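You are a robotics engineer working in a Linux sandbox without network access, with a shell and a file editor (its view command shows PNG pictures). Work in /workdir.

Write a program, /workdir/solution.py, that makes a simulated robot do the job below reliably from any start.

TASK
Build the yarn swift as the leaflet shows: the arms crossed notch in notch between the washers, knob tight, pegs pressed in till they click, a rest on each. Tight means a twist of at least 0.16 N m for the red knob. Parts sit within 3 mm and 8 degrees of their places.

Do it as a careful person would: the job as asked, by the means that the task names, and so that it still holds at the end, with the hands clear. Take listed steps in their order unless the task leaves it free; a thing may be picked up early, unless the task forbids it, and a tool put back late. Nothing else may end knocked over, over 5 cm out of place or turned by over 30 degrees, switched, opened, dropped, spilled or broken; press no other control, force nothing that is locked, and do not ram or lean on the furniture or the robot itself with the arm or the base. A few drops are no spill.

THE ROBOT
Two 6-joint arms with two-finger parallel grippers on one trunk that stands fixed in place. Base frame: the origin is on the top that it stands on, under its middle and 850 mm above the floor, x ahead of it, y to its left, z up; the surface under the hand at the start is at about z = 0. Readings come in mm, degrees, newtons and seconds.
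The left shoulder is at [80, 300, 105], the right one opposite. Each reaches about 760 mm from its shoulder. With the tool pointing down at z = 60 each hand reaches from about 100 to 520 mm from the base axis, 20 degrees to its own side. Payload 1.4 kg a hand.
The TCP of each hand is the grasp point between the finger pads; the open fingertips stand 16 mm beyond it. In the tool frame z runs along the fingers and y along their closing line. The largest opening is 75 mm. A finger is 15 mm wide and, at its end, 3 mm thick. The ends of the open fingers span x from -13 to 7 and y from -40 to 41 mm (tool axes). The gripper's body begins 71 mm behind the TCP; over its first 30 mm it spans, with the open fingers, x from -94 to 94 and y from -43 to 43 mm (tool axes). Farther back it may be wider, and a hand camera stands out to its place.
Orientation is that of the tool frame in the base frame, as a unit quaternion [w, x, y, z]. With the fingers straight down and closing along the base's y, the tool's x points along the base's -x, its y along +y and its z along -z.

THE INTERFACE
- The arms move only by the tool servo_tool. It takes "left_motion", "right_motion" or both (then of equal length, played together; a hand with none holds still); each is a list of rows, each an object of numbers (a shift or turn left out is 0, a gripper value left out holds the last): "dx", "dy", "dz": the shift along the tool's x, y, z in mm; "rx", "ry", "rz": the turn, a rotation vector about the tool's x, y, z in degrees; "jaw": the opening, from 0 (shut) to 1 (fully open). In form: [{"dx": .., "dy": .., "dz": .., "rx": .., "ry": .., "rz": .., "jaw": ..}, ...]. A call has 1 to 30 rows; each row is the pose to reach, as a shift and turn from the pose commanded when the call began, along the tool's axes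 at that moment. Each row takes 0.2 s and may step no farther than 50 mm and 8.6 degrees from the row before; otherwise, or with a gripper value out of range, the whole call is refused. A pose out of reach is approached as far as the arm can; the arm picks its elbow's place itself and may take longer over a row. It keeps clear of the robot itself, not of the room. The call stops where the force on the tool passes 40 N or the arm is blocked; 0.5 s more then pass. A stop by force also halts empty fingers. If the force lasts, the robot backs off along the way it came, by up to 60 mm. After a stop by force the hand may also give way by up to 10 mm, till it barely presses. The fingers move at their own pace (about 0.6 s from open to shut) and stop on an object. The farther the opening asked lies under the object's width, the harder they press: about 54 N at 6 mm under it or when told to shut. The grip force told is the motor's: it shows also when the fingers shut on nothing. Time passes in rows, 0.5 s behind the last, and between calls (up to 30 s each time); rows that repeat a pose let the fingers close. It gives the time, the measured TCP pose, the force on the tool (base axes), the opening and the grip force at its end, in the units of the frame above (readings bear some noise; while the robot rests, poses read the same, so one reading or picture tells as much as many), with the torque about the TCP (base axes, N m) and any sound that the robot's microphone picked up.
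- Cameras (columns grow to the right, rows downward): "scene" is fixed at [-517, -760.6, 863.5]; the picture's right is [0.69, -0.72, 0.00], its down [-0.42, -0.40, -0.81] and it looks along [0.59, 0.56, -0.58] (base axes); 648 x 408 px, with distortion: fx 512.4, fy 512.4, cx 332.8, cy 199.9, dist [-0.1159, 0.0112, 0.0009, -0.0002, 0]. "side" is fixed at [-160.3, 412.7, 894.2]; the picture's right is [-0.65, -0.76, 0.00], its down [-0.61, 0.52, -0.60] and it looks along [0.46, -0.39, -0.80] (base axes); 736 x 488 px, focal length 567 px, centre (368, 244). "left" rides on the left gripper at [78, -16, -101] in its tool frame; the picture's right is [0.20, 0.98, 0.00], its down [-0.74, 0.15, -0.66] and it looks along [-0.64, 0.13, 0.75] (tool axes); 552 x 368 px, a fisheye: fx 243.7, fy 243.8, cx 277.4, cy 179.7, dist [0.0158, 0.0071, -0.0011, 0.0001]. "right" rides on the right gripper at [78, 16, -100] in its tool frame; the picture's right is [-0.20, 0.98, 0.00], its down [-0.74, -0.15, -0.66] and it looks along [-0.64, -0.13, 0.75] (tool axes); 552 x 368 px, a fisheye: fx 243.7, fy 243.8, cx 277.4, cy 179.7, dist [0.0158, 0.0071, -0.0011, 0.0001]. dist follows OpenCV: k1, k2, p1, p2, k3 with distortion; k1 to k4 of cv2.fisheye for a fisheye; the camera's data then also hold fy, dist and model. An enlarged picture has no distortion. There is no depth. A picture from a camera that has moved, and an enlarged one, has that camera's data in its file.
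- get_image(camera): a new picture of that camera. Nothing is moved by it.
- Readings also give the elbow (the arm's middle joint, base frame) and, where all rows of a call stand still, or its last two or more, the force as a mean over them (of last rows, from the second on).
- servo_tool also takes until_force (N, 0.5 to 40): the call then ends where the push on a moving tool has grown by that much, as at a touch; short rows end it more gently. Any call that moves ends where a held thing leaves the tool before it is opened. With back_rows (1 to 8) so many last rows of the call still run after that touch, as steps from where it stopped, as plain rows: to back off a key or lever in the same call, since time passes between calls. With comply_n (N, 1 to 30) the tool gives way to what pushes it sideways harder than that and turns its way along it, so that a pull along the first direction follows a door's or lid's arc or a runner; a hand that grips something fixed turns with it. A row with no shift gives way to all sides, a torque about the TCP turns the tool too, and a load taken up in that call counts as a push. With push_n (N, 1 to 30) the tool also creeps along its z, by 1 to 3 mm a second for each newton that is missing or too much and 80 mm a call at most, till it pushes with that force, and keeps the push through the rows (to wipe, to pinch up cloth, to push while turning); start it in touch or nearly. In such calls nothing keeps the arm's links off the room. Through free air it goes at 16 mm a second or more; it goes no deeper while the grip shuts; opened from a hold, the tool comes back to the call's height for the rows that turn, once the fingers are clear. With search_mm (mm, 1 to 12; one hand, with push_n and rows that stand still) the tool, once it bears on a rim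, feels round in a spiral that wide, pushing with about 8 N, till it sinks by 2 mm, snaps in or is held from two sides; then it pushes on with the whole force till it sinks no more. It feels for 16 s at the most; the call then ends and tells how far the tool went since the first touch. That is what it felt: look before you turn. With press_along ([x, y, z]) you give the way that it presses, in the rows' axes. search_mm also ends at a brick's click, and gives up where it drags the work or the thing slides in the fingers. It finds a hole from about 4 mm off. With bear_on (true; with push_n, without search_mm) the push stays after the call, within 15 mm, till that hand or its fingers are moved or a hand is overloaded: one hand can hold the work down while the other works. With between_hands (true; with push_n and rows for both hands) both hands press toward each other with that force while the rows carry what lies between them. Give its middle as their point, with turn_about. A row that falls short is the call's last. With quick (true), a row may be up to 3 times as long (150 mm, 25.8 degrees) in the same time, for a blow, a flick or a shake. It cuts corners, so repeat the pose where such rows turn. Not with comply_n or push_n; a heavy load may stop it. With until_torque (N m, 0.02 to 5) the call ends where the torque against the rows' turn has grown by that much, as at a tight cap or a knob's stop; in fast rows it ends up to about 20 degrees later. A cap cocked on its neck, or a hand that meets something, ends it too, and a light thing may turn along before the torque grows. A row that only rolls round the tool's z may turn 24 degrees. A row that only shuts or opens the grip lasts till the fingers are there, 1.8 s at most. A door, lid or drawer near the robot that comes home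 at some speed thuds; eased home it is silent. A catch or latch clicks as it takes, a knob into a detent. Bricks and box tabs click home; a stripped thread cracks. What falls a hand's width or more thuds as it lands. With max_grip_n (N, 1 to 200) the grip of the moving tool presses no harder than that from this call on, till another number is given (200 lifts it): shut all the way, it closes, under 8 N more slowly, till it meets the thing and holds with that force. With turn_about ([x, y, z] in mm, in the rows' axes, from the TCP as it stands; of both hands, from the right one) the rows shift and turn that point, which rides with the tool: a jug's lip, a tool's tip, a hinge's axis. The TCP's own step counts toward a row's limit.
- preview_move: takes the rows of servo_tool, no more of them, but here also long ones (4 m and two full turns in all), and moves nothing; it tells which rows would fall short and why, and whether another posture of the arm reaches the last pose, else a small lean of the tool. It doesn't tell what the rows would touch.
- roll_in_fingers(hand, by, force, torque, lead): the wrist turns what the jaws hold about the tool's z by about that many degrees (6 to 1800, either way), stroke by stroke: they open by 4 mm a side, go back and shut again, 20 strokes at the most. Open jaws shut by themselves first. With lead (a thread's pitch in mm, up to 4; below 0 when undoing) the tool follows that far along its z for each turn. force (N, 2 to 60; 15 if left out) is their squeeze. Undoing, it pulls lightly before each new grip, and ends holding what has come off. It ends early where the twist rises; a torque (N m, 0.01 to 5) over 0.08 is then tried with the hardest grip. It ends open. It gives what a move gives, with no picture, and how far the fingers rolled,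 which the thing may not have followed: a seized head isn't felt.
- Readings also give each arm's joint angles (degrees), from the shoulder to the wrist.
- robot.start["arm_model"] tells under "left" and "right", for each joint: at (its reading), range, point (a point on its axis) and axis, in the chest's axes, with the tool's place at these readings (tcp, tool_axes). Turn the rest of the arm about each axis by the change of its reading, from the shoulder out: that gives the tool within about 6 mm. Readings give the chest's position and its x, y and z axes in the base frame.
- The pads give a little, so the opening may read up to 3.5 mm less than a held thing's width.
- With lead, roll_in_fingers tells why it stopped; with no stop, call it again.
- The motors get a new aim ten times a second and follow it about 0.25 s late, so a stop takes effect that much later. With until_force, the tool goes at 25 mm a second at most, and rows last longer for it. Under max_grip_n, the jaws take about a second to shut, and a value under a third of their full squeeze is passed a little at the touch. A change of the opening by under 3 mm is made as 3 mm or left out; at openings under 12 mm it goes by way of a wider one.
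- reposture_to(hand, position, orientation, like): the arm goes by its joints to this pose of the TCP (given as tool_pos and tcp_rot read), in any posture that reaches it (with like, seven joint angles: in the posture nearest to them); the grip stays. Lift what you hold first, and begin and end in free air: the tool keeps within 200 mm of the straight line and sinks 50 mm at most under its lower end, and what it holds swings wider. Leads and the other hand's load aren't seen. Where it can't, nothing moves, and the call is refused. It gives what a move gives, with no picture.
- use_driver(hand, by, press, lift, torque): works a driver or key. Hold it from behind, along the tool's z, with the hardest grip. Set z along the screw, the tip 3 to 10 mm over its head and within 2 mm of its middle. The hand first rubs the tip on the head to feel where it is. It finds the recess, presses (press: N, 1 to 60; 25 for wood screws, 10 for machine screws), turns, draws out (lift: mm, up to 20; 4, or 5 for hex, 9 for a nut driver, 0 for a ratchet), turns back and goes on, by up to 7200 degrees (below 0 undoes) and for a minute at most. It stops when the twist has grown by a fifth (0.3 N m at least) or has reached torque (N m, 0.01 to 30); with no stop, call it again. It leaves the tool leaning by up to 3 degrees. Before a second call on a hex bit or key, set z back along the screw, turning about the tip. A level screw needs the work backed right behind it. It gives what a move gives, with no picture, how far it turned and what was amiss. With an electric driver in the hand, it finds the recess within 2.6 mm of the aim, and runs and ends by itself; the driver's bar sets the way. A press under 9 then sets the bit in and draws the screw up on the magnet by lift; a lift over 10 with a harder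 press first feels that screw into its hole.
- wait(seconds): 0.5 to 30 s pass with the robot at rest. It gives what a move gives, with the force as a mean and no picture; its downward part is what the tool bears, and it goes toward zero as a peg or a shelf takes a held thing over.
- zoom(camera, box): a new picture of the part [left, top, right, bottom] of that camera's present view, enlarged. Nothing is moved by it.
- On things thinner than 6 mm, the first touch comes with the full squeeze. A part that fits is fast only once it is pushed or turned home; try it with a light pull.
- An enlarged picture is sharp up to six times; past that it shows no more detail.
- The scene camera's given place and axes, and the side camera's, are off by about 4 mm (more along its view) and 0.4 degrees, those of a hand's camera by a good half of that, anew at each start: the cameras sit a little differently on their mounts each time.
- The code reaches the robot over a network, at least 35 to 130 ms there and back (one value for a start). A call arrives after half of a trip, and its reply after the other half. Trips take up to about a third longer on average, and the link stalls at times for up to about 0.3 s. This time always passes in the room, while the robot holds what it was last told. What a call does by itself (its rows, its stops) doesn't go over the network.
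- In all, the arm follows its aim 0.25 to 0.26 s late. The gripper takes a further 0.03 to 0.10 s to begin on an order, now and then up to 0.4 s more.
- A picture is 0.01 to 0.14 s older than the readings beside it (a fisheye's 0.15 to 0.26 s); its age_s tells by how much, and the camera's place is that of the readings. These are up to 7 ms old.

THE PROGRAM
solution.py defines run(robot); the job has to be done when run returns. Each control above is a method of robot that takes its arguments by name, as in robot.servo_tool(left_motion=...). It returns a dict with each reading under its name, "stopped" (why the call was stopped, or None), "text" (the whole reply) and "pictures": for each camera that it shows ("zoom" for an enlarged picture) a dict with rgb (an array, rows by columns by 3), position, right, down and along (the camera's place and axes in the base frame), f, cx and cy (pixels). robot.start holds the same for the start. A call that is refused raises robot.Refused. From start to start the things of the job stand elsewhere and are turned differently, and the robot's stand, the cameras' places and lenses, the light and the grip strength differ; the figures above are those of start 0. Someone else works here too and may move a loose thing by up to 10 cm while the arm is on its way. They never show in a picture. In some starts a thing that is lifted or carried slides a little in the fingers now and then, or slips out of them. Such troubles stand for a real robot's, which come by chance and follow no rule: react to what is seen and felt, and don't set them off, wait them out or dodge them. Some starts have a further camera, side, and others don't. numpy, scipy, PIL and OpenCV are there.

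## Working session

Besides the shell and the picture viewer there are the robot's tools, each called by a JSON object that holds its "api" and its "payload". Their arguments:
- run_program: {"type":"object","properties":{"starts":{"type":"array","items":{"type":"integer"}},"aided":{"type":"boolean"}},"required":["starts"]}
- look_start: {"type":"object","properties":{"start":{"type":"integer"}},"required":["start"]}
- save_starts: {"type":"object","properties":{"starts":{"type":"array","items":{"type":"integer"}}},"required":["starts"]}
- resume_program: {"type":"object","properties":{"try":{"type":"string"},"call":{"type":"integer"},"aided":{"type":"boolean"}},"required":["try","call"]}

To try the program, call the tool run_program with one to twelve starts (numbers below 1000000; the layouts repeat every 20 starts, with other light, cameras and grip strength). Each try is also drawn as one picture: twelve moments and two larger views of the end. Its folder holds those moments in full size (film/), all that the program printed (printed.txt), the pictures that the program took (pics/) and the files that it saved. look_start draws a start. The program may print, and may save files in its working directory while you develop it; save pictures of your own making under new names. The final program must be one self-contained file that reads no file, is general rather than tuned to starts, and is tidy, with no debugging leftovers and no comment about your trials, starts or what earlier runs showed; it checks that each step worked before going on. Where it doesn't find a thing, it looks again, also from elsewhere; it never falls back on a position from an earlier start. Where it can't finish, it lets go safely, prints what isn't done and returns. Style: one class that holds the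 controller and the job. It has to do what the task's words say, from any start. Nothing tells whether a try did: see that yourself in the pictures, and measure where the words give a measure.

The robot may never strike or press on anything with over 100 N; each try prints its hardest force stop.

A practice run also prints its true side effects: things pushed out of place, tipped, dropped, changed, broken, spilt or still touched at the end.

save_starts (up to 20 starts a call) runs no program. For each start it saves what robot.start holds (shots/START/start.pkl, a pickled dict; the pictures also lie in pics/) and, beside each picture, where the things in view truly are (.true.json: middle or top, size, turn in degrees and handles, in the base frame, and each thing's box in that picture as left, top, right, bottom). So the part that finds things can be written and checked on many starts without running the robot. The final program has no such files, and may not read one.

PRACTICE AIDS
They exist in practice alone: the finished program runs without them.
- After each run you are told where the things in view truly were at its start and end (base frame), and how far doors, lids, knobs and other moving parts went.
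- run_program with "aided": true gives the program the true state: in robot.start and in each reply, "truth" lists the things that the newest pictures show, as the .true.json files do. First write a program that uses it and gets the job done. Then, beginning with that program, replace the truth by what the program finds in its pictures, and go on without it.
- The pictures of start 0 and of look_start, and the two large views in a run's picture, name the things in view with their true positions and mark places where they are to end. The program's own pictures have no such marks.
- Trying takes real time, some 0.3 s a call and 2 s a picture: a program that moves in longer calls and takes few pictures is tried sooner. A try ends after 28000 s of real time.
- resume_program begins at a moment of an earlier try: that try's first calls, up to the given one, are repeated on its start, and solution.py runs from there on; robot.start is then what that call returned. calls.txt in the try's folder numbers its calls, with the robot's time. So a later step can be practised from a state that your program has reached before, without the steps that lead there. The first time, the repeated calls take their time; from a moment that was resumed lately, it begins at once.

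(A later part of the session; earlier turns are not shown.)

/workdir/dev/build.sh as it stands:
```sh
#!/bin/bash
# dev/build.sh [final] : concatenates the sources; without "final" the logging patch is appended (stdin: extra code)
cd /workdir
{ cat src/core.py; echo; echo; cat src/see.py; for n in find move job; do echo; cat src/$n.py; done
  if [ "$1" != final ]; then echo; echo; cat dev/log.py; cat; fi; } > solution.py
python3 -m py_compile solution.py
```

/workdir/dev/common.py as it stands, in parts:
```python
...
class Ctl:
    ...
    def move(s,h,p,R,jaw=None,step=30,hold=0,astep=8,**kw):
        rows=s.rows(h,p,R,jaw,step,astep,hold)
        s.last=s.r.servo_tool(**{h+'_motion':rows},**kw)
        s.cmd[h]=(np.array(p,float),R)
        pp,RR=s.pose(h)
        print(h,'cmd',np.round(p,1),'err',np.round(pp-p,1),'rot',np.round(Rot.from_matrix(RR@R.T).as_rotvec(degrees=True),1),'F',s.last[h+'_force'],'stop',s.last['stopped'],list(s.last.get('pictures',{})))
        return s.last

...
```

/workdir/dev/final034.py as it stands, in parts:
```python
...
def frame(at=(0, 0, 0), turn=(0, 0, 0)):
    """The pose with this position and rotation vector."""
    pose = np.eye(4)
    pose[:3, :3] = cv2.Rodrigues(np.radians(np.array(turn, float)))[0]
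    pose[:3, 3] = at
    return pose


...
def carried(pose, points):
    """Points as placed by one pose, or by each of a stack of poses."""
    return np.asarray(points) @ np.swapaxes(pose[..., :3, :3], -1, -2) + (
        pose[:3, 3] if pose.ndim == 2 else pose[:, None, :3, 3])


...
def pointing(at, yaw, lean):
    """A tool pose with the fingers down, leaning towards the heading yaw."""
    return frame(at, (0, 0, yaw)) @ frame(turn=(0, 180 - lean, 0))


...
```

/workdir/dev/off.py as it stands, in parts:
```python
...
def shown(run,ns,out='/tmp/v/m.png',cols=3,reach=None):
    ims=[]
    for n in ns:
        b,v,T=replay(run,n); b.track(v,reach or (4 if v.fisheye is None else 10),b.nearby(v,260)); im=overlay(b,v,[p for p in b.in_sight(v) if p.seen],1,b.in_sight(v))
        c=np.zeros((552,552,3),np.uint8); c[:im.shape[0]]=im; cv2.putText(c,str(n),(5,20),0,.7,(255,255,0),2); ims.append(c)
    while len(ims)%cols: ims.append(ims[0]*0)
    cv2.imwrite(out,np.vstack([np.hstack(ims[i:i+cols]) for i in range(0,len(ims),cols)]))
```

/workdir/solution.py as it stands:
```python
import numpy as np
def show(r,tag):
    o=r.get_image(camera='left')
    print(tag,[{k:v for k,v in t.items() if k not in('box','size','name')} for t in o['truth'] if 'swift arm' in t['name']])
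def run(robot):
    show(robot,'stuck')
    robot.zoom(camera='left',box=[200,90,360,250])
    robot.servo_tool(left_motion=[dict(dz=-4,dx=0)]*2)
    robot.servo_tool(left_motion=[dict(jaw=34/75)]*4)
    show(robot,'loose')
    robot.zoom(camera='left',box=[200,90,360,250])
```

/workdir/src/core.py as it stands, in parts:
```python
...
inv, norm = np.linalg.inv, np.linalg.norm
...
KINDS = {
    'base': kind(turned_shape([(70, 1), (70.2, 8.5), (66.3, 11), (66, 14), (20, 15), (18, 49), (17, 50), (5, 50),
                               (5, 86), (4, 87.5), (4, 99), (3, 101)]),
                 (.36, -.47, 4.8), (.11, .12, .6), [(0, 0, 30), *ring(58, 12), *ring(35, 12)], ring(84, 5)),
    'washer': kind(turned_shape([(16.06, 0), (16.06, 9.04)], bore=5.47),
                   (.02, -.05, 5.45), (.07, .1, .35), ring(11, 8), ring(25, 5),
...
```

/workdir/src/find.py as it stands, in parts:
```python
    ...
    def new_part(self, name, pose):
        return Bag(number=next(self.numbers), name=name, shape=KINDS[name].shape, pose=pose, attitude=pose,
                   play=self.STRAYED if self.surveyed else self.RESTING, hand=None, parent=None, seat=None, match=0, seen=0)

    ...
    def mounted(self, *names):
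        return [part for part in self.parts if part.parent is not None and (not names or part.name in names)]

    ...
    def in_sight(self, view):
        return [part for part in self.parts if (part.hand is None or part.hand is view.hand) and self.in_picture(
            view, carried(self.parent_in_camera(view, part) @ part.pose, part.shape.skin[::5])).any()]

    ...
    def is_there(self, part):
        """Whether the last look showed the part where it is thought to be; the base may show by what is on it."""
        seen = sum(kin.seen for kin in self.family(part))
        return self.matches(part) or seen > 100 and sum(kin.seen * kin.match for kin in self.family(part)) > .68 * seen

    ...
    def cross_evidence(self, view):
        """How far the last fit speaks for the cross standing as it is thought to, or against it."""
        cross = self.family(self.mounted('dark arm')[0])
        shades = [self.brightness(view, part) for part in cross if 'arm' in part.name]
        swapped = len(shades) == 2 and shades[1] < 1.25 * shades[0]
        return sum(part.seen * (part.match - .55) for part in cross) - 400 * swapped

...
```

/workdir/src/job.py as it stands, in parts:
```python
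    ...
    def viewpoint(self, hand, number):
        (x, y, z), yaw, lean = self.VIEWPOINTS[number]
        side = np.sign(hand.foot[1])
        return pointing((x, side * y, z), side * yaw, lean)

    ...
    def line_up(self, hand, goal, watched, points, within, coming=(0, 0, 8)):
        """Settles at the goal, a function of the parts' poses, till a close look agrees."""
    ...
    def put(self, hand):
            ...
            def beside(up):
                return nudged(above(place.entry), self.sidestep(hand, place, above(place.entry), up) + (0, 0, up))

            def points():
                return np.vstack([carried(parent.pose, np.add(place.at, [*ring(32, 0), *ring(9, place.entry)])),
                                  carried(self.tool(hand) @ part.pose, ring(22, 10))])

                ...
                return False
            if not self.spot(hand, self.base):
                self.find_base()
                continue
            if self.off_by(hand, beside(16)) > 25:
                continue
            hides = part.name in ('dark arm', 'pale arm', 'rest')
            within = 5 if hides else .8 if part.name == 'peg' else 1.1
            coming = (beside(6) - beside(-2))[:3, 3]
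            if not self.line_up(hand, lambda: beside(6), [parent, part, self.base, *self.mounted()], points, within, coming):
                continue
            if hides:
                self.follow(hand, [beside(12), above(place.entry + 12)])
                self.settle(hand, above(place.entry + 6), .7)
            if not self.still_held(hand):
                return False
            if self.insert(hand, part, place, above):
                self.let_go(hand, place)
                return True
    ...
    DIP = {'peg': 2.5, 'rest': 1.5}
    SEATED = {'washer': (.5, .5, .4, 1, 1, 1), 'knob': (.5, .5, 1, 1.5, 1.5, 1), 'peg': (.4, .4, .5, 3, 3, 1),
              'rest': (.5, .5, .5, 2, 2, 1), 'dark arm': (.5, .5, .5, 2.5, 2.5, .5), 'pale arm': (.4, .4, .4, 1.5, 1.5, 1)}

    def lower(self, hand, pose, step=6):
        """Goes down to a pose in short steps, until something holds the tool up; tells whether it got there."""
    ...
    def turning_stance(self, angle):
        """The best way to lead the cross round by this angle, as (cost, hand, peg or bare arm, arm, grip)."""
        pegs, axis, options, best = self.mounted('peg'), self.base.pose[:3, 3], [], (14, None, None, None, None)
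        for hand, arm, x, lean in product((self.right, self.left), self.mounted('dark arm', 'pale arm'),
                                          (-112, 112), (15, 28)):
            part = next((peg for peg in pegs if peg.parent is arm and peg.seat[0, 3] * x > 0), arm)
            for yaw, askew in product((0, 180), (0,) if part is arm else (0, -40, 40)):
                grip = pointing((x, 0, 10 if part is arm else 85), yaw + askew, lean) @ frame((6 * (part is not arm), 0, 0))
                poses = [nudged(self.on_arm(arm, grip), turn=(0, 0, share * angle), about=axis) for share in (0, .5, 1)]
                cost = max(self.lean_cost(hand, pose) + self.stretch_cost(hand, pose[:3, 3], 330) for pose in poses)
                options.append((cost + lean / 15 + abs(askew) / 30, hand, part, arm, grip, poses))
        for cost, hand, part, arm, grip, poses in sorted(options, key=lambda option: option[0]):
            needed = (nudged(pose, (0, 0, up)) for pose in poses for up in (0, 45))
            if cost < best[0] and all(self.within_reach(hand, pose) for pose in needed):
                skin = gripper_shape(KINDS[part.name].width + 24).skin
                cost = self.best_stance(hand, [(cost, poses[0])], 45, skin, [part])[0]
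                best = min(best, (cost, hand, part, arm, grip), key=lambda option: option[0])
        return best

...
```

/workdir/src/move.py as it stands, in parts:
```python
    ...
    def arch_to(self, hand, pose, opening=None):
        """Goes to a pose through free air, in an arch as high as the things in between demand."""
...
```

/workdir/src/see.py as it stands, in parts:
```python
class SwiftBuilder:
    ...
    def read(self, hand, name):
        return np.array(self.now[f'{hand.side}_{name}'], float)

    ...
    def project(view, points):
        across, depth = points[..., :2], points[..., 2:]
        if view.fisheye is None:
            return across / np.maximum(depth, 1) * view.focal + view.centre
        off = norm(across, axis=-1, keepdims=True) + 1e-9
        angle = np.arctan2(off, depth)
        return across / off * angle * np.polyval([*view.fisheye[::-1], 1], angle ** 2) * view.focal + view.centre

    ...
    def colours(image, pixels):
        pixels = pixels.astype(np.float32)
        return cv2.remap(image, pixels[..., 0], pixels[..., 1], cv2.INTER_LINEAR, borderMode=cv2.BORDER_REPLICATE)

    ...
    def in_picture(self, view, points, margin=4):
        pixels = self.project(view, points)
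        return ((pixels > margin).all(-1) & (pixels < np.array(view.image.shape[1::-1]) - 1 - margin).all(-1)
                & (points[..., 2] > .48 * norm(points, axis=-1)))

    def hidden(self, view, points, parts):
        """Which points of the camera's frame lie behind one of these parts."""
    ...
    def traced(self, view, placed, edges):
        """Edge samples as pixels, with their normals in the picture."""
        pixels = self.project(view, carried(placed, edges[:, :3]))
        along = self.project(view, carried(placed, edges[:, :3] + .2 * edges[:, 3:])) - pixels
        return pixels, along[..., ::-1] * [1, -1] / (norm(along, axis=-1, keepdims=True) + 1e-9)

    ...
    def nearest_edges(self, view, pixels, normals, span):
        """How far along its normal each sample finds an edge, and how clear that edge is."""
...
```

{"api": "resume_program", "payload": {"try": "041_start81", "call": 129, "aided": true}}

```text
start 81: the program ran to its end; ended at 250 s after 6 calls; force stops 0; side effects: none; picture: runs/042_start81/film.png
truly, at the start (base frame, mm): swift base middle [285.0, -20.0, 50.0], turned 0.0 degrees; dark swift arm middle [320.0, 285.0, 17.0], turned -90.0 degrees; nylon washer middle [235.0, 375.0, 13.0], turned -90.0 degrees; yarn rest middle [265.0, -226.0, 16.0], turned -90.0 degrees; yarn rest middle [265.0, -290.0, 16.0], turned -90.0 degrees; pale swift arm middle [395.0, 285.0, 17.0], turned -90.0 degrees; nylon washer middle [223.0, 273.0, 13.0], turned -109.0 degrees; yarn rest middle [265.0, -354.0, 16.0], turned -90.0 degrees; yarn rest middle [265.0, -418.0, 16.0], turned -90.0 degrees; swift peg middle [345.0, -226.0, 67.0], turned -90.0 degrees; swift peg middle [345.0, -290.0, 67.0], turned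 -90.0 degrees; swift peg middle [345.0, -354.0, 67.0], turned -90.0 degrees; swift peg middle [345.0, -418.0, 67.0], turned -90.0 degrees; red knob middle [235.0, 195.0, 20.0], turned -90.0 degrees; peg board middle [305.0, -322.0, 14.0], turned -90.0 degrees; arm board middle [305.0, 285.0, 4.0], turned -90.0 degrees
truly, at the end (base frame, mm): swift base middle [285.0, -20.0, 50.0], turned 0.0 degrees; dark swift arm middle [285.0, -21.0, 68.0], turned -104.0 degrees; nylon washer middle [235.0, 375.0, 13.0], turned -90.0 degrees; yarn rest middle [265.0, -226.0, 16.0], turned -90.0 degrees; yarn rest middle [265.0, -290.0, 16.0], turned -90.0 degrees; pale swift arm middle [286.0, -20.0, 75.0], turned -14.0 degrees; nylon washer middle [286.0, -20.0, 55.0], turned -171.0 degrees; yarn rest middle [265.0, -354.0, 16.0], turned -90.0 degrees; yarn rest middle [265.0, -418.0, 16.0], turned -90.0 degrees; swift peg middle [345.0, -226.0, 67.0], turned -90.0 degrees; swift peg middle [345.0, -290.0, 67.0], turned -90.0 degrees; swift peg middle [345.0, -354.0, 67.0], turned -90.0 degrees; swift peg middle [345.0, -418.0, 67.0], turned -90.0 degrees; red knob middle [235.0, 195.0, 20.0], turned -90.0 degrees; peg board middle [305.0, -322.0, 14.0], turned -90.0 degrees; eyelet press ram middle [370.0, -530.0, 109.0], slid to -0.0 (shut 0.0, open 22.0)
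truly, parts that move: eyelet press ram slides from 0 (shut) to 22 (open) mm: -0 at the start, -0 to -0 on the way, -0 at the end
stuck [{'centre': [285.0, -21.0, 68.0], 'yaw': -104.0, 'tilt': 0, 'foot_top_z': [58.0, 78.0]}, {'centre': [286.0, -20.0, 77.0], 'yaw': -14.0, 'tilt': 1, 'foot_top_z': [67.0, 87.0]}]
loose [{'centre': [285.0, -21.0, 68.0], 'yaw': -104.0, 'tilt': 0, 'foot_top_z': [59.0, 77.0]}, {'centre': [286.0, -20.0, 75.0], 'yaw': -14.0, 'tilt': 6, 'foot_top_z': [65.0, 86.0]}]
```

```bash
cd /workdir && ls runs/042_start81/pics | tail; python3 -c "
from PIL import Image; import glob
fs=sorted(glob.glob('runs/042_start81/pics/*zoom*.png'))[-2:]; m=Image.new('RGB',(1104,552))
for i,f in enumerate(fs): m.paste(Image.open(f).resize((552,552)),(552*i,0))
m.save('/tmp/v/c.png')"
```

```text
162_left.json
162_left.png
163_zoom.json
163_zoom.png
166_left.json
166_left.png
167_zoom.json
167_zoom.png
```

View /tmp/v/c.png

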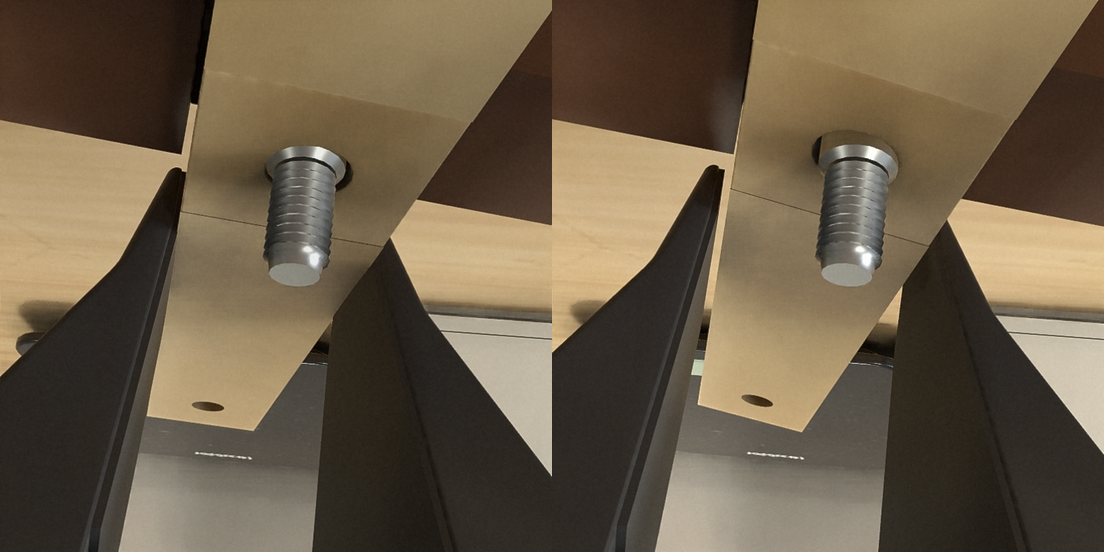

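```bash
cd /workdir && python3 - <<'EOF'
def sub(path, a, b):
    s=open(path).read(); assert s.count(a)==1,(path,a,s.count(a)); open(path,'w').write(s.replace(a,b))
sub('src/find.py',"""        return Bag(number=next(self.numbers), name=name, shape=KINDS[name].shape, pose=pose, attitude=pose,
                   play=self.STRAYED if self.surveyed else self.RESTING, hand=None, parent=None, seat=None, match=0, seen=0)""",
"""        play = self.STRAYED if self.surveyed else self.RESTING
        return Bag(number=next(self.numbers), name=name, shape=KINDS[name].shape, pose=pose, attitude=pose,
                   play=play, hand=None, parent=None, seat=None, match=0, seen=0)""")
EOF
dev/build.sh final && awk 'length>120{print FILENAME": "FNR": "length}' solution.py; grep -n "print\|open(\|truth\|pickle" solution.py; grep -c "^class " solution.py; python3 -m pyflakes solution.py 2>&1 | head; wc -l solution.py
```

```text
solution.py: 551: 121
solution.py: 552: 124
solution.py: 644: 122
solution.py: 727: 121
solution.py: 760: 121
solution.py: 761: 121
solution.py: 852: 123
solution.py: 1060: 125
solution.py: 1103: 123
solution.py: 1204: 122
solution.py: 1291: 124
1419:            print(f'Stopped: {trouble}. Not done: {", ".join(self.remaining())}.')
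1
python3.13: No module named pyflakes
1428 solution.py
```

```bash
cd /workdir && awk 'length>120{print FILENAME":"FNR": "$0}' src/*.py
```

```text
src/find.py:134:         points = points[self.in_picture(view, points) & ~self.hidden(view, points, [view.fingers, *self.in_sight(view)])]
src/find.py:135:         return np.median(self.colours(view.image, self.project(view, points)[None])[..., 1]) if len(points) > 24 else np.nan
src/job.py:63:         if part is self.base and self.mounted('dark arm') and (not self.is_there(part) or self.cross_evidence(view) < -15):
src/job.py:271:             if not self.line_up(hand, lambda: beside(6), [parent, part, self.base, *self.mounted()], points, within, coming):
src/job.py:314:               'rest': (.5, .5, .5, 2, 2, 1), 'dark arm': (.5, .5, .5, 2.5, 2.5, .5), 'pale arm': (.4, .4, .4, 1.5, 1.5, 1)}
src/job.py:415:         miss, clear = self.nearest_edges(view, *self.traced(view, inv(hand.mount) @ peg.pose, edges[edges[:, 2] < 10]), 4)
src/job.py:502:                 grip = pointing((x, 0, 10 if part is arm else 85), yaw + askew, lean) @ frame((6 * (part is not arm), 0, 0))
src/move.py:24:         position, orientation, like = (self.read(hand, name).tolist() for name in ('tool_pos', 'tcp_rot', 'joint angles'))
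src/move.py:107:         skins = [carried(part.pose, part.shape.skin) for part in self.parts if part.hand is None and part not in ignored]
src/move.py:140:         """Goes to a pose, by way of the parking place if need be. A pose that is not reached is shunned from then on."""
src/move.py:141:         if self.arch_to(hand, pose, opening) or self.arch_to(hand, self.viewpoint(hand, 0)) and self.arch_to(hand, pose):
```

```bash
cd /workdir && python3 - <<'EOF'
def sub(path, a, b):
    s=open(path).read(); assert s.count(a)==1,(path,a,s.count(a)); open(path,'w').write(s.replace(a,b))
sub('src/find.py',"""        points = points[self.in_picture(view, points) & ~self.hidden(view, points, [view.fingers, *self.in_sight(view)])]
        return np.median(self.colours(view.image, self.project(view, points)[None])[..., 1]) if len(points) > 24 else np.nan
""","""        shown = self.in_picture(view, points) & ~self.hidden(view, points, [view.fingers, *self.in_sight(view)])
        if shown.sum() <= 24:
            return np.nan
        return np.median(self.colours(view.image, self.project(view, points[shown])[None])[..., 1])
""")
sub('src/job.py',"""        if part is self.base and self.mounted('dark arm') and (not self.is_there(part) or self.cross_evidence(view) < -15):
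""","""        crossed = part is self.base and self.mounted('dark arm')
        if crossed and (not self.is_there(part) or self.cross_evidence(view) < -15):
""")
sub('src/job.py',"""            coming = (beside(6) - beside(-2))[:3, 3]
            if not self.line_up(hand, lambda: beside(6), [parent, part, self.base, *self.mounted()], points, within, coming):
""","""            coming, watched = (beside(6) - beside(-2))[:3, 3], [parent, part, self.base, *self.mounted()]
            if not self.line_up(hand, lambda: beside(6), watched, points, within, coming):
""")
sub('src/job.py',"""    SEATED = {'washer': (.5, .5, .4, 1, 1, 1), 'knob': (.5, .5, 1, 1.5, 1.5, 1), 'peg': (.4, .4, .5, 3, 3, 1),
              'rest': (.5, .5, .5, 2, 2, 1), 'dark arm': (.5, .5, .5, 2.5, 2.5, .5), 'pale arm': (.4, .4, .4, 1.5, 1.5, 1)}
""","""    SEATED = {'washer': (.5, .5, .4, 1, 1, 1), 'knob': (.5, .5, 1, 1.5, 1.5, 1),
              'peg': (.4, .4, .5, 3, 3, 1), 'rest': (.5, .5, .5, 2, 2, 1),
              'dark arm': (.5, .5, .5, 2.5, 2.5, .5), 'pale arm': (.4, .4, .4, 1.5, 1.5, 1)}
""")
sub('src/job.py',"""        miss, clear = self.nearest_edges(view, *self.traced(view, inv(hand.mount) @ peg.pose, edges[edges[:, 2] < 10]), 4)
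""","""        tenon = self.traced(view, inv(hand.mount) @ peg.pose, edges[edges[:, 2] < 10])
        miss, clear = self.nearest_edges(view, *tenon, 4)
""")
sub('src/job.py',"""            for yaw, askew in product((0, 180), (0,) if part is arm else (0, -40, 40)):
                grip = pointing((x, 0, 10 if part is arm else 85), yaw + askew, lean) @ frame((6 * (part is not arm), 0, 0))
""","""            height, inset, skews = (10, 0, (0,)) if part is arm else (85, 6, (0, -40, 40))
            for yaw, askew in product((0, 180), skews):
                grip = pointing((x, 0, height), yaw + askew, lean) @ frame((inset, 0, 0))
""")
sub('src/move.py',"""        position, orientation, like = (self.read(hand, name).tolist() for name in ('tool_pos', 'tcp_rot', 'joint angles'))
        with suppress(self.robot.Refused):
            self.now = self.robot.reposture_to(hand=hand.side, position=position, orientation=orientation, like=like)
""","""        at, turn, like = (self.read(hand, name).tolist() for name in ('tool_pos', 'tcp_rot', 'joint angles'))
        with suppress(self.robot.Refused):
            self.now = self.robot.reposture_to(hand=hand.side, position=at, orientation=turn, like=like)
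""")
sub('src/move.py',"""        skins = [carried(part.pose, part.shape.skin) for part in self.parts if part.hand is None and part not in ignored]
""","""        skins = [carried(part.pose, part.shape.skin)
                 for part in self.parts if part.hand is None and part not in ignored]
""")
sub('src/move.py',"""        \"\"\"Goes to a pose, by way of the parking place if need be. A pose that is not reached is shunned from then on.\"\"\"
        if self.arch_to(hand, pose, opening) or self.arch_to(hand, self.viewpoint(hand, 0)) and self.arch_to(hand, pose):
            return True
""","""        \"\"\"Goes to a pose, by way of the parking place if need be; one that is not reached is shunned from then on.\"\"\"
        if self.arch_to(hand, pose, opening):
            return True
        if self.arch_to(hand, self.viewpoint(hand, 0)) and self.arch_to(hand, pose):
            return True
""")
EOF
dev/build.sh final && awk 'length>120{print FILENAME": "FNR": "length}' solution.py; cp solution.py dev/final043.py; mkdir -p dev/bak043 && cp src/*.py dev/bak043/
```

```text
(no output)
```

{"api": "run_program", "payload": {"starts": [110,111,112,113,114,115,116,117,118,119]}}

```text
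start 110: the program ran to its end; ended at 1096 s after 547 calls; force stops 0; side effects: none; picture: runs/043_start110/film.png
truly, at the start (base frame, mm): swift base middle [270.0, -30.0, 50.0], turned 7.0 degrees; dark swift arm middle [320.0, 285.0, 17.0], turned -90.0 degrees; nylon washer middle [251.0, 347.0, 13.0], turned -2.0 degrees; yarn rest middle [265.0, -226.0, 16.0], turned -90.0 degrees; yarn rest middle [265.0, -290.0, 16.0], turned -90.0 degrees; pale swift arm middle [395.0, 285.0, 17.0], turned -90.0 degrees; nylon washer middle [235.0, 285.0, 13.0], turned -90.0 degrees; yarn rest middle [265.0, -354.0, 16.0], turned -90.0 degrees; yarn rest middle [265.0, -418.0, 16.0], turned -90.0 degrees; swift peg middle [345.0, -226.0, 67.0], turned -90.0 degrees; swift peg middle [345.0, -290.0, 67.0], turned -90.0 degrees; swift peg middle [345.0, -354.0, 67.0], turned -90.0 degrees; swift peg middle [345.0, -418.0, 67.0], turned -90.0 degrees; red knob middle [235.0, 195.0, 20.0], turned -90.0 degrees; peg board middle [305.0, -322.0, 14.0], turned -90.0 degrees; arm board middle [305.0, 285.0, 4.0], turned -90.0 degrees
truly, at the end (base frame, mm): swift base middle [270.0, -30.0, 50.0], turned 7.0 degrees; dark swift arm middle [271.0, -30.0, 68.0], turned -61.0 degrees; nylon washer middle [270.0, -30.0, 82.0], turned -64.0 degrees; yarn rest middle [369.0, 26.0, 84.0], turned 64.0 degrees; yarn rest middle [215.0, 68.0, 85.0], turned 82.0 degrees; pale swift arm middle [271.0, -30.0, 68.0], turned 30.0 degrees; nylon washer middle [270.0, -30.0, 55.0], turned -24.0 degrees; yarn rest middle [326.0, -128.0, 85.0], turned 84.0 degrees; yarn rest middle [173.0, -85.0, 86.0], turned -21.0 degrees; swift peg middle [173.0, -85.0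, 117.0], turned -86.0 degrees; swift peg middle [326.0, -128.0, 116.0], turned 33.0 degrees; swift peg middle [369.0, 26.0, 115.0], turned 128.0 degrees; swift peg middle [216.0, 68.0, 116.0], turned -126.0 degrees; red knob middle [270.0, -30.0, 98.0], turned -150.0 degrees; peg board middle [305.0, -322.0, 14.0], turned -90.0 degrees; arm board middle [305.0, 285.0, 4.0], turned -90.0 degrees
truly, parts that move: label printer power switch turns from -7 (shut) to 7 (open) degrees: -7 at the start, -7 to -7 on the way, -7 at the end; eyelet press ram slides from 0 (shut) to 22 (open) mm: -0 at the start, -0 to -0 on the way, -0 at the end; work table second drawer slides from 0 (shut) to 296 (open) mm: 0 at the start, 0 to 0 on the way, 0 at the end; eyelet press lever turns from 0 (shut) to 50 (open) degrees: -0 at the start, -0 to -0 on the way, -0 at the end

start 111: the program ran to its end; ended at 1149 s after 570 calls; force stops 0; side effects: none; picture: runs/043_start111/film.png
truly, at the start (base frame, mm): swift base middle [279.0, -22.0, 50.0], turned -3.0 degrees; dark swift arm middle [320.0, 285.0, 17.0], turned -90.0 degrees; nylon washer middle [252.0, 370.0, 13.0], turned -22.0 degrees; yarn rest middle [257.0, -234.0, 16.0], turned -87.0 degrees; yarn rest middle [261.0, -298.0, 16.0], turned -87.0 degrees; pale swift arm middle [395.0, 285.0, 17.0], turned -90.0 degrees; nylon washer middle [235.0, 285.0, 13.0], turned -90.0 degrees; yarn rest middle [264.0, -362.0, 16.0], turned -87.0 degrees; yarn rest middle [268.0, -426.0, 16.0], turned -87.0 degrees; swift peg middle [337.0, -230.0, 67.0], turned -87.0 degrees; swift peg middle [341.0, -294.0, 67.0], turned -87.0 degrees; swift peg middle [344.0, -358.0, 67.0], turned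 -87.0 degrees; swift peg middle [348.0, -422.0, 67.0], turned -87.0 degrees; red knob middle [235.0, 195.0, 20.0], turned -90.0 degrees; arm board middle [305.0, 285.0, 4.0], turned -90.0 degrees; peg board middle [303.0, -328.0, 14.0], turned -87.0 degrees
truly, at the end (base frame, mm): swift base middle [279.0, -22.0, 50.0], turned -3.0 degrees; dark swift arm middle [280.0, -22.0, 68.0], turned -47.0 degrees; nylon washer middle [279.0, -22.0, 82.0], turned -60.0 degrees; yarn rest middle [362.0, 56.0, 84.0], turned 79.0 degrees; yarn rest middle [204.0, 61.0, 85.0], turned 177.0 degrees; pale swift arm middle [280.0, -22.0, 68.0], turned 43.0 degrees; nylon washer middle [279.0, -22.0, 55.0], turned -6.0 degrees; yarn rest middle [356.0, -104.0, 85.0], turned 108.0 degrees; yarn rest middle [198.0, -99.0, 86.0], turned -6.0 degrees; swift peg middle [362.0, 56.0, 115.0], turned 127.0 degrees; swift peg middle [198.0, -99.0, 117.0], turned -35.0 degrees; swift peg middle [204.0, 61.0, 116.0], turned -127.0 degrees; swift peg middle [356.0, -104.0, 116.0], turned 78.0 degrees; red knob middle [279.0, -22.0, 98.0], turned -143.0 degrees; peg board middle [303.0, -328.0, 14.0], turned -87.0 degrees; arm board middle [305.0, 285.0, 4.0], turned -90.0 degrees
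truly, parts that move: eyelet press ram slides from 0 (shut) to 22 (open) mm: -0 at the start, -0 to -0 on the way, -0 at the end; eyelet press lever turns from 0 (shut) to 50 (open) degrees: -0 at the start, -0 to -0 on the way, -0 at the end; work table second drawer slides from 0 (shut) to 296 (open) mm: 0 at the start, 0 to 0 on the way, 0 at the end; parcel scale tare button slides from 0 (shut) to 2 (open) mm: -0 at the start, -0 to -0 on the way, -0 at the end

start 112: the program ran to its end; ended at 1062 s after 553 calls; force stops 0; side effects: none; picture: runs/043_start112/film.png
truly, at the start (base frame, mm): swift base middle [273.0, -29.0, 50.0], turned 0.0 degrees; dark swift arm middle [320.0, 285.0, 17.0], turned -90.0 degrees; nylon washer middle [239.0, 366.0, 13.0], turned 127.0 degrees; yarn rest middle [265.0, -226.0, 16.0], turned -90.0 degrees; yarn rest middle [265.0, -290.0, 16.0], turned -90.0 degrees; pale swift arm middle [395.0, 285.0, 17.0], turned -90.0 degrees; nylon washer middle [235.0, 285.0, 13.0], turned -90.0 degrees; yarn rest middle [265.0, -354.0, 16.0], turned -90.0 degrees; yarn rest middle [265.0, -418.0, 16.0], turned -90.0 degrees; swift peg middle [345.0, -226.0, 67.0], turned -90.0 degrees; swift peg middle [345.0, -290.0, 67.0], turned -90.0 degrees; swift peg middle [345.0, -354.0, 67.0], turned -90.0 degrees; swift peg middle [345.0, -418.0, 67.0], turned -90.0 degrees; red knob middle [248.0, 198.0, 20.0], turned -116.0 degrees; peg board middle [305.0, -322.0, 14.0], turned -90.0 degrees; arm board middle [305.0, 285.0, 4.0], turned -90.0 degrees
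truly, at the end (base frame, mm): swift base middle [273.0, -29.0, 50.0], turned -1.0 degrees; dark swift arm middle [274.0, -30.0, 68.0], turned -97.0 degrees; nylon washer middle [273.0, -29.0, 82.0], turned 27.0 degrees; yarn rest middle [385.0, -42.0, 84.0], turned 39.0 degrees; yarn rest middle [287.0, 82.0, 85.0], turned 44.0 degrees; pale swift arm middle [274.0, -29.0, 68.0], turned -6.0 degrees; nylon washer middle [273.0, -29.0, 55.0], turned -10.0 degrees; yarn rest middle [260.0, -141.0, 85.0], turned 27.0 degrees; yarn rest middle [162.0, -16.0, 86.0], turned 18.0 degrees; swift peg middle [261.0, -141.0, 116.0], turned -15.0 degrees; swift peg middle [162.0, -17.0, 116.0], turned -108.0 degrees; swift peg middle [386.0, -41.0, 115.0], turned 98.0 degrees; swift peg middle [287.0, 82.0, 116.0], turned -162.0 degrees; red knob middle [273.0, -29.0, 98.0], turned -176.0 degrees; arm board middle [305.0, 285.0, 4.0], turned -90.0 degrees; peg board middle [305.0, -322.0, 14.0], turned -90.0 degrees
truly, parts that move: eyelet press ram slides from 0 (shut) to 22 (open) mm: -0 at the start, -0 to -0 on the way, -0 at the end; work table second drawer slides from 0 (shut) to 296 (open) mm: 0 at the start, 0 to 0 on the way, 0 at the end; eyelet press lever turns from 0 (shut) to 50 (open) degrees: -0 at the start, -0 to -0 on the way, -0 at the end

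start 113: the program ran to its end; ended at 1338 s after 621 calls; force stops 0; side effects: none; picture: runs/043_start113/film.png
truly, at the start (base frame, mm): swift base middle [285.0, -20.0, 50.0], turned 0.0 degrees; dark swift arm middle [320.0, 285.0, 17.0], turned -90.0 degrees; nylon washer middle [244.0, 334.0, 13.0], turned 96.0 degrees; yarn rest middle [265.0, -226.0, 16.0], turned -90.0 degrees; yarn rest middle [265.0, -290.0, 16.0], turned -90.0 degrees; pale swift arm middle [395.0, 285.0, 17.0], turned -90.0 degrees; nylon washer middle [235.0, 285.0, 13.0], turned -90.0 degrees; yarn rest middle [265.0, -354.0, 16.0], turned -90.0 degrees; yarn rest middle [265.0, -418.0, 16.0], turned -90.0 degrees; swift peg middle [345.0, -226.0, 67.0], turned -90.0 degrees; swift peg middle [345.0, -290.0, 67.0], turned -90.0 degrees; swift peg middle [345.0, -354.0, 67.0], turned -90.0 degrees; swift peg middle [345.0, -418.0, 67.0], turned -90.0 degrees; red knob middle [235.0, 195.0, 20.0], turned -90.0 degrees; peg board middle [305.0, -322.0, 14.0], turned -90.0 degrees; arm board middle [305.0, 285.0, 4.0], turned -90.0 degrees
truly, at the end (base frame, mm): swift base middle [285.0, -20.0, 50.0], turned 0.0 degrees; dark swift arm middle [285.0, -19.0, 68.0], turned -113.0 degrees; nylon washer middle [285.0, -20.0, 81.0], turned -11.0 degrees; yarn rest middle [387.0, -66.0, 85.0], turned 25.0 degrees; yarn rest middle [329.0, 84.0, 85.0], turned 115.0 degrees; pale swift arm middle [285.0, -19.0, 68.0], turned -25.0 degrees; nylon washer middle [285.0, -20.0, 55.0], turned 143.0 degrees; yarn rest middle [183.0, 27.0, 85.0], turned -64.0 degrees; yarn rest middle [240.0, -123.0, 85.0], turned 13.0 degrees; swift peg middle [387.0, -66.0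, 116.0], turned 54.0 degrees; swift peg middle [241.0, -123.0, 116.0], turned -27.0 degrees; swift peg middle [329.0, 84.0, 116.0], turned 170.0 degrees; swift peg middle [183.0, 27.0, 116.0], turned -88.0 degrees; red knob middle [285.0, -20.0, 98.0], turned -129.0 degrees; peg board middle [305.0, -322.0, 14.0], turned -90.0 degrees; arm board middle [305.0, 285.0, 4.0], turned -90.0 degrees
truly, parts that move: eyelet press ram slides from 0 (shut) to 22 (open) mm: -0 at the start, -0 to -0 on the way, -0 at the end; work table second drawer slides from 0 (shut) to 296 (open) mm: 0 at the start, 0 to 0 on the way, 0 at the end; eyelet press lever turns from 0 (shut) to 50 (open) degrees: -0 at the start, -0 to -0 on the way, -0 at the end; parcel scale tare button slides from 0 (shut) to 2 (open) mm: -0 at the start, -0 to -0 on the way, -0 at the end

start 114: the program ran to its end; ended at 1146 s after 569 calls; force stops 0; side effects: none; picture: runs/043_start114/film.png
truly, at the start (base frame, mm): swift base middle [285.0, -20.0, 50.0], turned 0.0 degrees; dark swift arm middle [320.0, 285.0, 17.0], turned -90.0 degrees; nylon washer middle [242.0, 358.0, 13.0], turned -37.0 degrees; yarn rest middle [266.0, -227.0, 16.0], turned -91.0 degrees; yarn rest middle [264.0, -291.0, 16.0], turned -91.0 degrees; pale swift arm middle [395.0, 285.0, 17.0], turned -90.0 degrees; nylon washer middle [235.0, 285.0, 13.0], turned -90.0 degrees; yarn rest middle [263.0, -355.0, 16.0], turned -91.0 degrees; yarn rest middle [261.0, -419.0, 16.0], turned -91.0 degrees; swift peg middle [345.0, -229.0, 67.0], turned -91.0 degrees; swift peg middle [344.0, -292.0, 67.0], turned -91.0 degrees; swift peg middle [343.0, -356.0, 67.0], turned -91.0 degrees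; swift peg middle [341.0, -420.0, 67.0], turned -91.0 degrees; red knob middle [224.0, 208.0, 20.0], turned -107.0 degrees; arm board middle [305.0, 285.0, 4.0], turned -90.0 degrees; peg board middle [303.0, -324.0, 14.0], turned -91.0 degrees
truly, at the end (base frame, mm): swift base middle [283.0, -16.0, 50.0], turned -4.0 degrees; dark swift arm middle [282.0, -16.0, 68.0], turned -115.0 degrees; nylon washer middle [282.0, -16.0, 82.0], turned -148.0 degrees; yarn rest middle [383.0, -67.0, 85.0], turned 19.0 degrees; yarn rest middle [330.0, 86.0, 85.0], turned 102.0 degrees; pale swift arm middle [282.0, -16.0, 68.0], turned -27.0 degrees; nylon washer middle [282.0, -16.0, 55.0], turned 95.0 degrees; yarn rest middle [183.0, 34.0, 85.0], turned -79.0 degrees; yarn rest middle [235.0, -117.0, 85.0], turned 8.0 degrees; swift peg middle [182.0, 35.0, 116.0], turned -146.0 degrees; swift peg middle [234.0, -117.0, 116.0], turned -22.0 degrees; swift peg middle [330.0, 86.0, 116.0], turned 169.0 degrees; swift peg middle [383.0, -67.0, 116.0], turned 89.0 degrees; red knob middle [283.0, -16.0, 98.0], turned -160.0 degrees; arm board middle [305.0, 285.0, 4.0], turned -90.0 degrees; peg board middle [303.0, -323.0, 14.0], turned -91.0 degrees
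truly, parts that move: eyelet press ram slides from 0 (shut) to 22 (open) mm: -0 at the start, -0 to -0 on the way, -0 at the end; work table second drawer slides from 0 (shut) to 296 (open) mm: 0 at the start, 0 to 0 on the way, 0 at the end; eyelet press lever turns from 0 (shut) to 50 (open) degrees: -0 at the start, -0 to -0 on the way, -0 at the end

start 115: the program ran to its end; ended at 1164 s after 586 calls; force stops 0; side effects: none; picture: runs/043_start115/film.png
truly, at the start (base frame, mm): swift base middle [283.0, -34.0, 50.0], turned 1.0 degrees; dark swift arm middle [320.0, 285.0, 17.0], turned -90.0 degrees; nylon washer middle [231.0, 332.0, 13.0], turned -5.0 degrees; yarn rest middle [262.0, -226.0, 16.0], turned -89.0 degrees; yarn rest middle [263.0, -290.0, 16.0], turned -89.0 degrees; pale swift arm middle [395.0, 285.0, 17.0], turned -90.0 degrees; nylon washer middle [235.0, 285.0, 13.0], turned -90.0 degrees; yarn rest middle [264.0, -354.0, 16.0], turned -89.0 degrees; yarn rest middle [265.0, -418.0, 16.0], turned -89.0 degrees; swift peg middle [342.0, -225.0, 67.0], turned -89.0 degrees; swift peg middle [343.0, -289.0, 67.0], turned -89.0 degrees; swift peg middle [344.0, -353.0, 67.0], turned -89.0 degrees; swift peg middle [345.0, -417.0, 67.0], turned -89.0 degrees; red knob middle [235.0, 195.0, 20.0], turned -90.0 degrees; peg board middle [304.0, -322.0, 14.0], turned -89.0 degrees; arm board middle [305.0, 285.0, 4.0], turned -90.0 degrees
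truly, at the end (base frame, mm): swift base middle [283.0, -34.0, 50.0], turned 1.0 degrees; dark swift arm middle [283.0, -33.0, 68.0], turned 91.0 degrees; nylon washer middle [283.0, -34.0, 82.0], turned 88.0 degrees; yarn rest middle [396.0, -31.0, 84.0], turned 41.0 degrees; yarn rest middle [281.0, 78.0, 85.0], turned 123.0 degrees; pale swift arm middle [283.0, -34.0, 68.0], turned -179.0 degrees; nylon washer middle [283.0, -34.0, 55.0], turned 24.0 degrees; yarn rest middle [172.0, -36.0, 86.0], turned -46.0 degrees; yarn rest middle [286.0, -146.0, 85.0], turned 35.0 degrees; swift peg middle [396.0, -32.0, 116.0], turned 82.0 degrees; swift peg middle [282.0, 79.0, 116.0], turned 176.0 degrees; swift peg middle [285.0, -146.0, 116.0], turned 23.0 degrees; swift peg middle [171.0, -35.0, 116.0], turned -66.0 degrees; red knob middle [283.0, -34.0, 98.0], turned -143.0 degrees; arm board middle [305.0, 285.0, 4.0], turned -90.0 degrees; peg board middle [304.0, -322.0, 14.0], turned -89.0 degrees
truly, parts that move: label printer power switch turns from -7 (shut) to 7 (open) degrees: -7 at the start, -7 to -7 on the way, -7 at the end; eyelet press ram slides from 0 (shut) to 22 (open) mm: -0 at the start, -0 to -0 on the way, -0 at the end

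start 116: the program ran to its end; ended at 1074 s after 526 calls; force stops 0; side effects: none; picture: runs/043_start116/film.png
truly, at the start (base frame, mm): swift base middle [285.0, -20.0, 50.0], turned 0.0 degrees; dark swift arm middle [320.0, 285.0, 17.0], turned -90.0 degrees; nylon washer middle [235.0, 375.0, 13.0], turned -90.0 degrees; yarn rest middle [248.0, -236.0, 16.0], turned -83.0 degrees; yarn rest middle [257.0, -299.0, 16.0], turned -83.0 degrees; pale swift arm middle [395.0, 285.0, 17.0], turned -90.0 degrees; nylon washer middle [235.0, 285.0, 13.0], turned -90.0 degrees; yarn rest middle [265.0, -363.0, 16.0], turned -83.0 degrees; yarn rest middle [273.0, -426.0, 16.0], turned -83.0 degrees; swift peg middle [328.0, -225.0, 67.0], turned -83.0 degrees; swift peg middle [336.0, -289.0, 67.0], turned -83.0 degrees; swift peg middle [344.0, -352.0, 67.0], turned -83.0 degrees; swift peg middle [353.0, -416.0, 67.0], turned -83.0 degrees; red knob middle [235.0, 195.0, 20.0], turned -90.0 degrees; arm board middle [305.0, 285.0, 4.0], turned -90.0 degrees; peg board middle [301.0, -326.0, 14.0], turned -83.0 degrees
truly, at the end (base frame, mm): swift base middle [285.0, -20.0, 50.0], turned -1.0 degrees; dark swift arm middle [285.0, -20.0, 68.0], turned -60.0 degrees; nylon washer middle [285.0, -20.0, 82.0], turned -159.0 degrees; yarn rest middle [383.0, 36.0, 84.0], turned 64.0 degrees; yarn rest middle [229.0, 78.0, 85.0], turned 175.0 degrees; pale swift arm middle [285.0, -20.0, 68.0], turned 30.0 degrees; nylon washer middle [284.0, -19.0, 55.0], turned -12.0 degrees; yarn rest middle [340.0, -117.0, 85.0], turned 82.0 degrees; yarn rest middle [188.0, -75.0, 86.0], turned -19.0 degrees; swift peg middle [383.0,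 37.0, 115.0], turned 107.0 degrees; swift peg middle [341.0, -117.0, 116.0], turned 31.0 degrees; swift peg middle [230.0, 78.0, 116.0], turned -127.0 degrees; swift peg middle [188.0, -75.0, 116.0], turned -29.0 degrees; red knob middle [285.0, -20.0, 98.0], turned -143.0 degrees; peg board middle [301.0, -326.0, 14.0], turned -82.0 degrees; arm board middle [305.0, 285.0, 4.0], turned -90.0 degrees
truly, parts that move: eyelet press ram slides from 0 (shut) to 22 (open) mm: -0 at the start, -0 to -0 on the way, -0 at the end; eyelet press lever turns from 0 (shut) to 50 (open) degrees: -0 at the start, -0 to -0 on the way, -0 at the end; parcel scale tare button slides from 0 (shut) to 2 (open) mm: -0 at the start, -0 to -0 on the way, -0 at the end

start 117: the program ran to its end; ended at 343 s after 141 calls; force stops 0; side effects: none; picture: runs/043_start117/film.png
truly, at the start (base frame, mm): swift base middle [285.0, -20.0, 50.0], turned 0.0 degrees; dark swift arm middle [320.0, 285.0, 17.0], turned -90.0 degrees; nylon washer middle [235.0, 375.0, 13.0], turned -90.0 degrees; yarn rest middle [265.0, -226.0, 16.0], turned -90.0 degrees; yarn rest middle [265.0, -290.0, 16.0], turned -90.0 degrees; pale swift arm middle [395.0, 285.0, 17.0], turned -90.0 degrees; nylon washer middle [218.0, 278.0, 13.0], turned -7.0 degrees; yarn rest middle [265.0, -354.0, 16.0], turned -90.0 degrees; yarn rest middle [265.0, -418.0, 16.0], turned -90.0 degrees; swift peg middle [345.0, -226.0, 67.0], turned -90.0 degrees; swift peg middle [345.0, -290.0, 67.0], turned -90.0 degrees; swift peg middle [345.0, -354.0, 67.0], turned -90.0 degrees; swift peg middle [345.0, -418.0, 67.0], turned -90.0 degrees; red knob middle [235.0, 195.0, 20.0], turned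 -90.0 degrees; peg board middle [305.0, -322.0, 14.0], turned -90.0 degrees; arm board middle [305.0, 285.0, 4.0], turned -90.0 degrees
truly, at the end (base frame, mm): swift base middle [285.0, -20.0, 50.0], turned 0.0 degrees; dark swift arm middle [355.0, 256.0, 23.0], turned -93.0 degrees; nylon washer middle [235.0, 375.0, 13.0], turned -90.0 degrees; yarn rest middle [261.0, -232.0, 16.0], turned -93.0 degrees; yarn rest middle [261.0, -296.0, 16.0], turned -95.0 degrees; pale swift arm middle [395.0, 285.0, 17.0], turned -90.0 degrees; nylon washer middle [285.0, -20.0, 55.0], turned -89.0 degrees; yarn rest middle [263.0, -364.0, 16.0], turned -86.0 degrees; yarn rest middle [258.0, -435.0, 16.0], turned -88.0 degrees; swift peg middle [343.0, -234.0, 67.0], turned -106.0 degrees; swift peg middle [347.0, -282.0, 71.0], turned -94.0 degrees; swift peg middle [343.0, -361.0, 67.0], turned -81.0 degrees; swift peg middle [342.0, -426.0, 67.0], turned -99.0 degrees; red knob middle [235.0, 195.0, 20.0], turned -90.0 degrees; peg board middle [302.0, -330.0, 14.0], turned -90.0 degrees; arm board middle [305.0, 285.0, 4.0], turned -90.0 degrees
truly, parts that move: eyelet press ram slides from 0 (shut) to 22 (open) mm: -0 at the start, -0 to -0 on the way, -0 at the end
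Stopped: no loose dark arm is to be seen. Not done: dark arm, pale arm, washer, knob, tighten, peg, peg, peg, peg, rest, rest, rest, rest.

start 118: the program ran to its end; ended at 1135 s after 567 calls; force stops 0; side effects: none; picture: runs/043_start118/film.png
truly, at the start (base frame, mm): swift base middle [278.0, -30.0, 50.0], turned 0.0 degrees; dark swift arm middle [320.0, 285.0, 17.0], turned -90.0 degrees; nylon washer middle [216.0, 351.0, 13.0], turned 5.0 degrees; yarn rest middle [249.0, -225.0, 16.0], turned -86.0 degrees; yarn rest middle [254.0, -289.0, 16.0], turned -86.0 degrees; pale swift arm middle [395.0, 285.0, 17.0], turned -90.0 degrees; nylon washer middle [235.0, 285.0, 13.0], turned -90.0 degrees; yarn rest middle [258.0, -352.0, 16.0], turned -86.0 degrees; yarn rest middle [263.0, -416.0, 16.0], turned -86.0 degrees; swift peg middle [329.0, -219.0, 67.0], turned -86.0 degrees; swift peg middle [333.0, -283.0, 67.0], turned -86.0 degrees; swift peg middle [338.0, -346.0, 67.0], turned -86.0 degrees; swift peg middle [343.0, -410.0, 67.0], turned -86.0 degrees; red knob middle [235.0, 195.0, 20.0], turned -90.0 degrees; arm board middle [305.0, 285.0, 4.0], turned -90.0 degrees; peg board middle [296.0, -317.0, 14.0], turned -86.0 degrees
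truly, at the end (base frame, mm): swift base middle [278.0, -30.0, 50.0], turned 0.0 degrees; dark swift arm middle [278.0, -30.0, 68.0], turned -91.0 degrees; nylon washer middle [278.0, -31.0, 81.0], turned -102.0 degrees; yarn rest middle [390.0, -30.0, 84.0], turned 36.0 degrees; yarn rest middle [279.0, 83.0, 85.0], turned 135.0 degrees; pale swift arm middle [278.0, -30.0, 68.0], turned 0.0 degrees; nylon washer middle [277.0, -30.0, 55.0], turned 11.0 degrees; yarn rest middle [276.0, -143.0, 85.0], turned 48.0 degrees; yarn rest middle [165.0, -30.0, 86.0], turned 33.0 degrees; swift peg middle [166.0, -30.0, 116.0], turned -111.0 degrees; swift peg middle [276.0, -142.0, 116.0], turned -2.0 degrees; swift peg middle [280.0, 82.0, 117.0], turned -166.0 degrees; swift peg middle [391.0, -30.0, 115.0], turned 114.0 degrees; red knob middle [278.0, -30.0, 98.0], turned -148.0 degrees; peg board middle [296.0, -318.0, 14.0], turned -86.0 degrees; arm board middle [305.0, 285.0, 4.0], turned -90.0 degrees
truly, parts that move: label printer power switch turns from -7 (shut) to 7 (open) degrees: -7 at the start, -7 to -7 on the way, -7 at the end; eyelet press ram slides from 0 (shut) to 22 (open) mm: -0 at the start, -0 to -0 on the way, -0 at the end; work table second drawer slides from 0 (shut) to 296 (open) mm: 0 at the start, 0 to 0 on the way, 0 at the end; parcel scale tare button slides from 0 (shut) to 2 (open) mm: -0 at the start, -0 to -0 on the way, -0 at the end

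start 119: the program ran to its end; ended at 1094 s after 569 calls; force stops 0; side effects: none; picture: runs/043_start119/film.png
truly, at the start (base frame, mm): swift base middle [282.0, -33.0, 50.0], turned 0.0 degrees; dark swift arm middle [320.0, 285.0, 17.0], turned -90.0 degrees; nylon washer middle [243.0, 394.0, 13.0], turned -113.0 degrees; yarn rest middle [251.0, -226.0, 16.0], turned -90.0 degrees; yarn rest middle [251.0, -290.0, 16.0], turned -90.0 degrees; pale swift arm middle [395.0, 285.0, 17.0], turned -90.0 degrees; nylon washer middle [235.0, 285.0, 13.0], turned -90.0 degrees; yarn rest middle [250.0, -354.0, 16.0], turned -90.0 degrees; yarn rest middle [262.0, -428.0, 16.0], turned 52.0 degrees; swift peg middle [331.0, -227.0, 67.0], turned -90.0 degrees; swift peg middle [331.0, -291.0, 67.0], turned -90.0 degrees; swift peg middle [330.0, -355.0, 67.0], turned -90.0 degrees; swift peg middle [330.0, -419.0, 67.0], turned -90.0 degrees; red knob middle [238.0, 184.0, 20.0], turned 108.0 degrees; arm board middle [305.0, 285.0, 4.0], turned -90.0 degrees; peg board middle [291.0, -323.0, 14.0], turned -90.0 degrees
truly, at the end (base frame, mm): swift base middle [281.0, -33.0, 50.0], turned 0.0 degrees; dark swift arm middle [282.0, -33.0, 68.0], turned -64.0 degrees; nylon washer middle [281.0, -33.0, 82.0], turned -167.0 degrees; yarn rest middle [382.0, 17.0, 84.0], turned 61.0 degrees; yarn rest middle [233.0, 68.0, 85.0], turned 79.0 degrees; pale swift arm middle [282.0, -33.0, 68.0], turned 27.0 degrees; nylon washer middle [281.0, -33.0, 55.0], turned 59.0 degrees; yarn rest middle [329.0, -135.0, 85.0], turned 67.0 degrees; yarn rest middle [182.0, -83.0, 86.0], turned 108.0 degrees; swift peg middle [382.0, 18.0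, 115.0], turned 100.0 degrees; swift peg middle [330.0, -135.0, 116.0], turned 12.0 degrees; swift peg middle [233.0, 68.0, 116.0], turned -152.0 degrees; swift peg middle [182.0, -84.0, 117.0], turned -44.0 degrees; red knob middle [281.0, -33.0, 98.0], turned 73.0 degrees; peg board middle [291.0, -323.0, 14.0], turned -90.0 degrees; arm board middle [305.0, 285.0, 4.0], turned -90.0 degrees
truly, parts that move: label printer power switch turns from -7 (shut) to 7 (open) degrees: -7 at the start, -7 to -7 on the way, -7 at the end; eyelet press ram slides from 0 (shut) to 22 (open) mm: -0 at the start, -0 to -0 on the way, -0 at the end; work table second drawer slides from 0 (shut) to 296 (open) mm: 0 at the start, 0 to 0 on the way, 0 at the end; eyelet press lever turns from 0 (shut) to 50 (open) degrees: -0 at the start, -0 to -0 on the way, -0 at the end; parcel scale tare button slides from 0 (shut) to 2 (open) mm: -0 at the start, -0 to -0 on the way, -0 at the end
```

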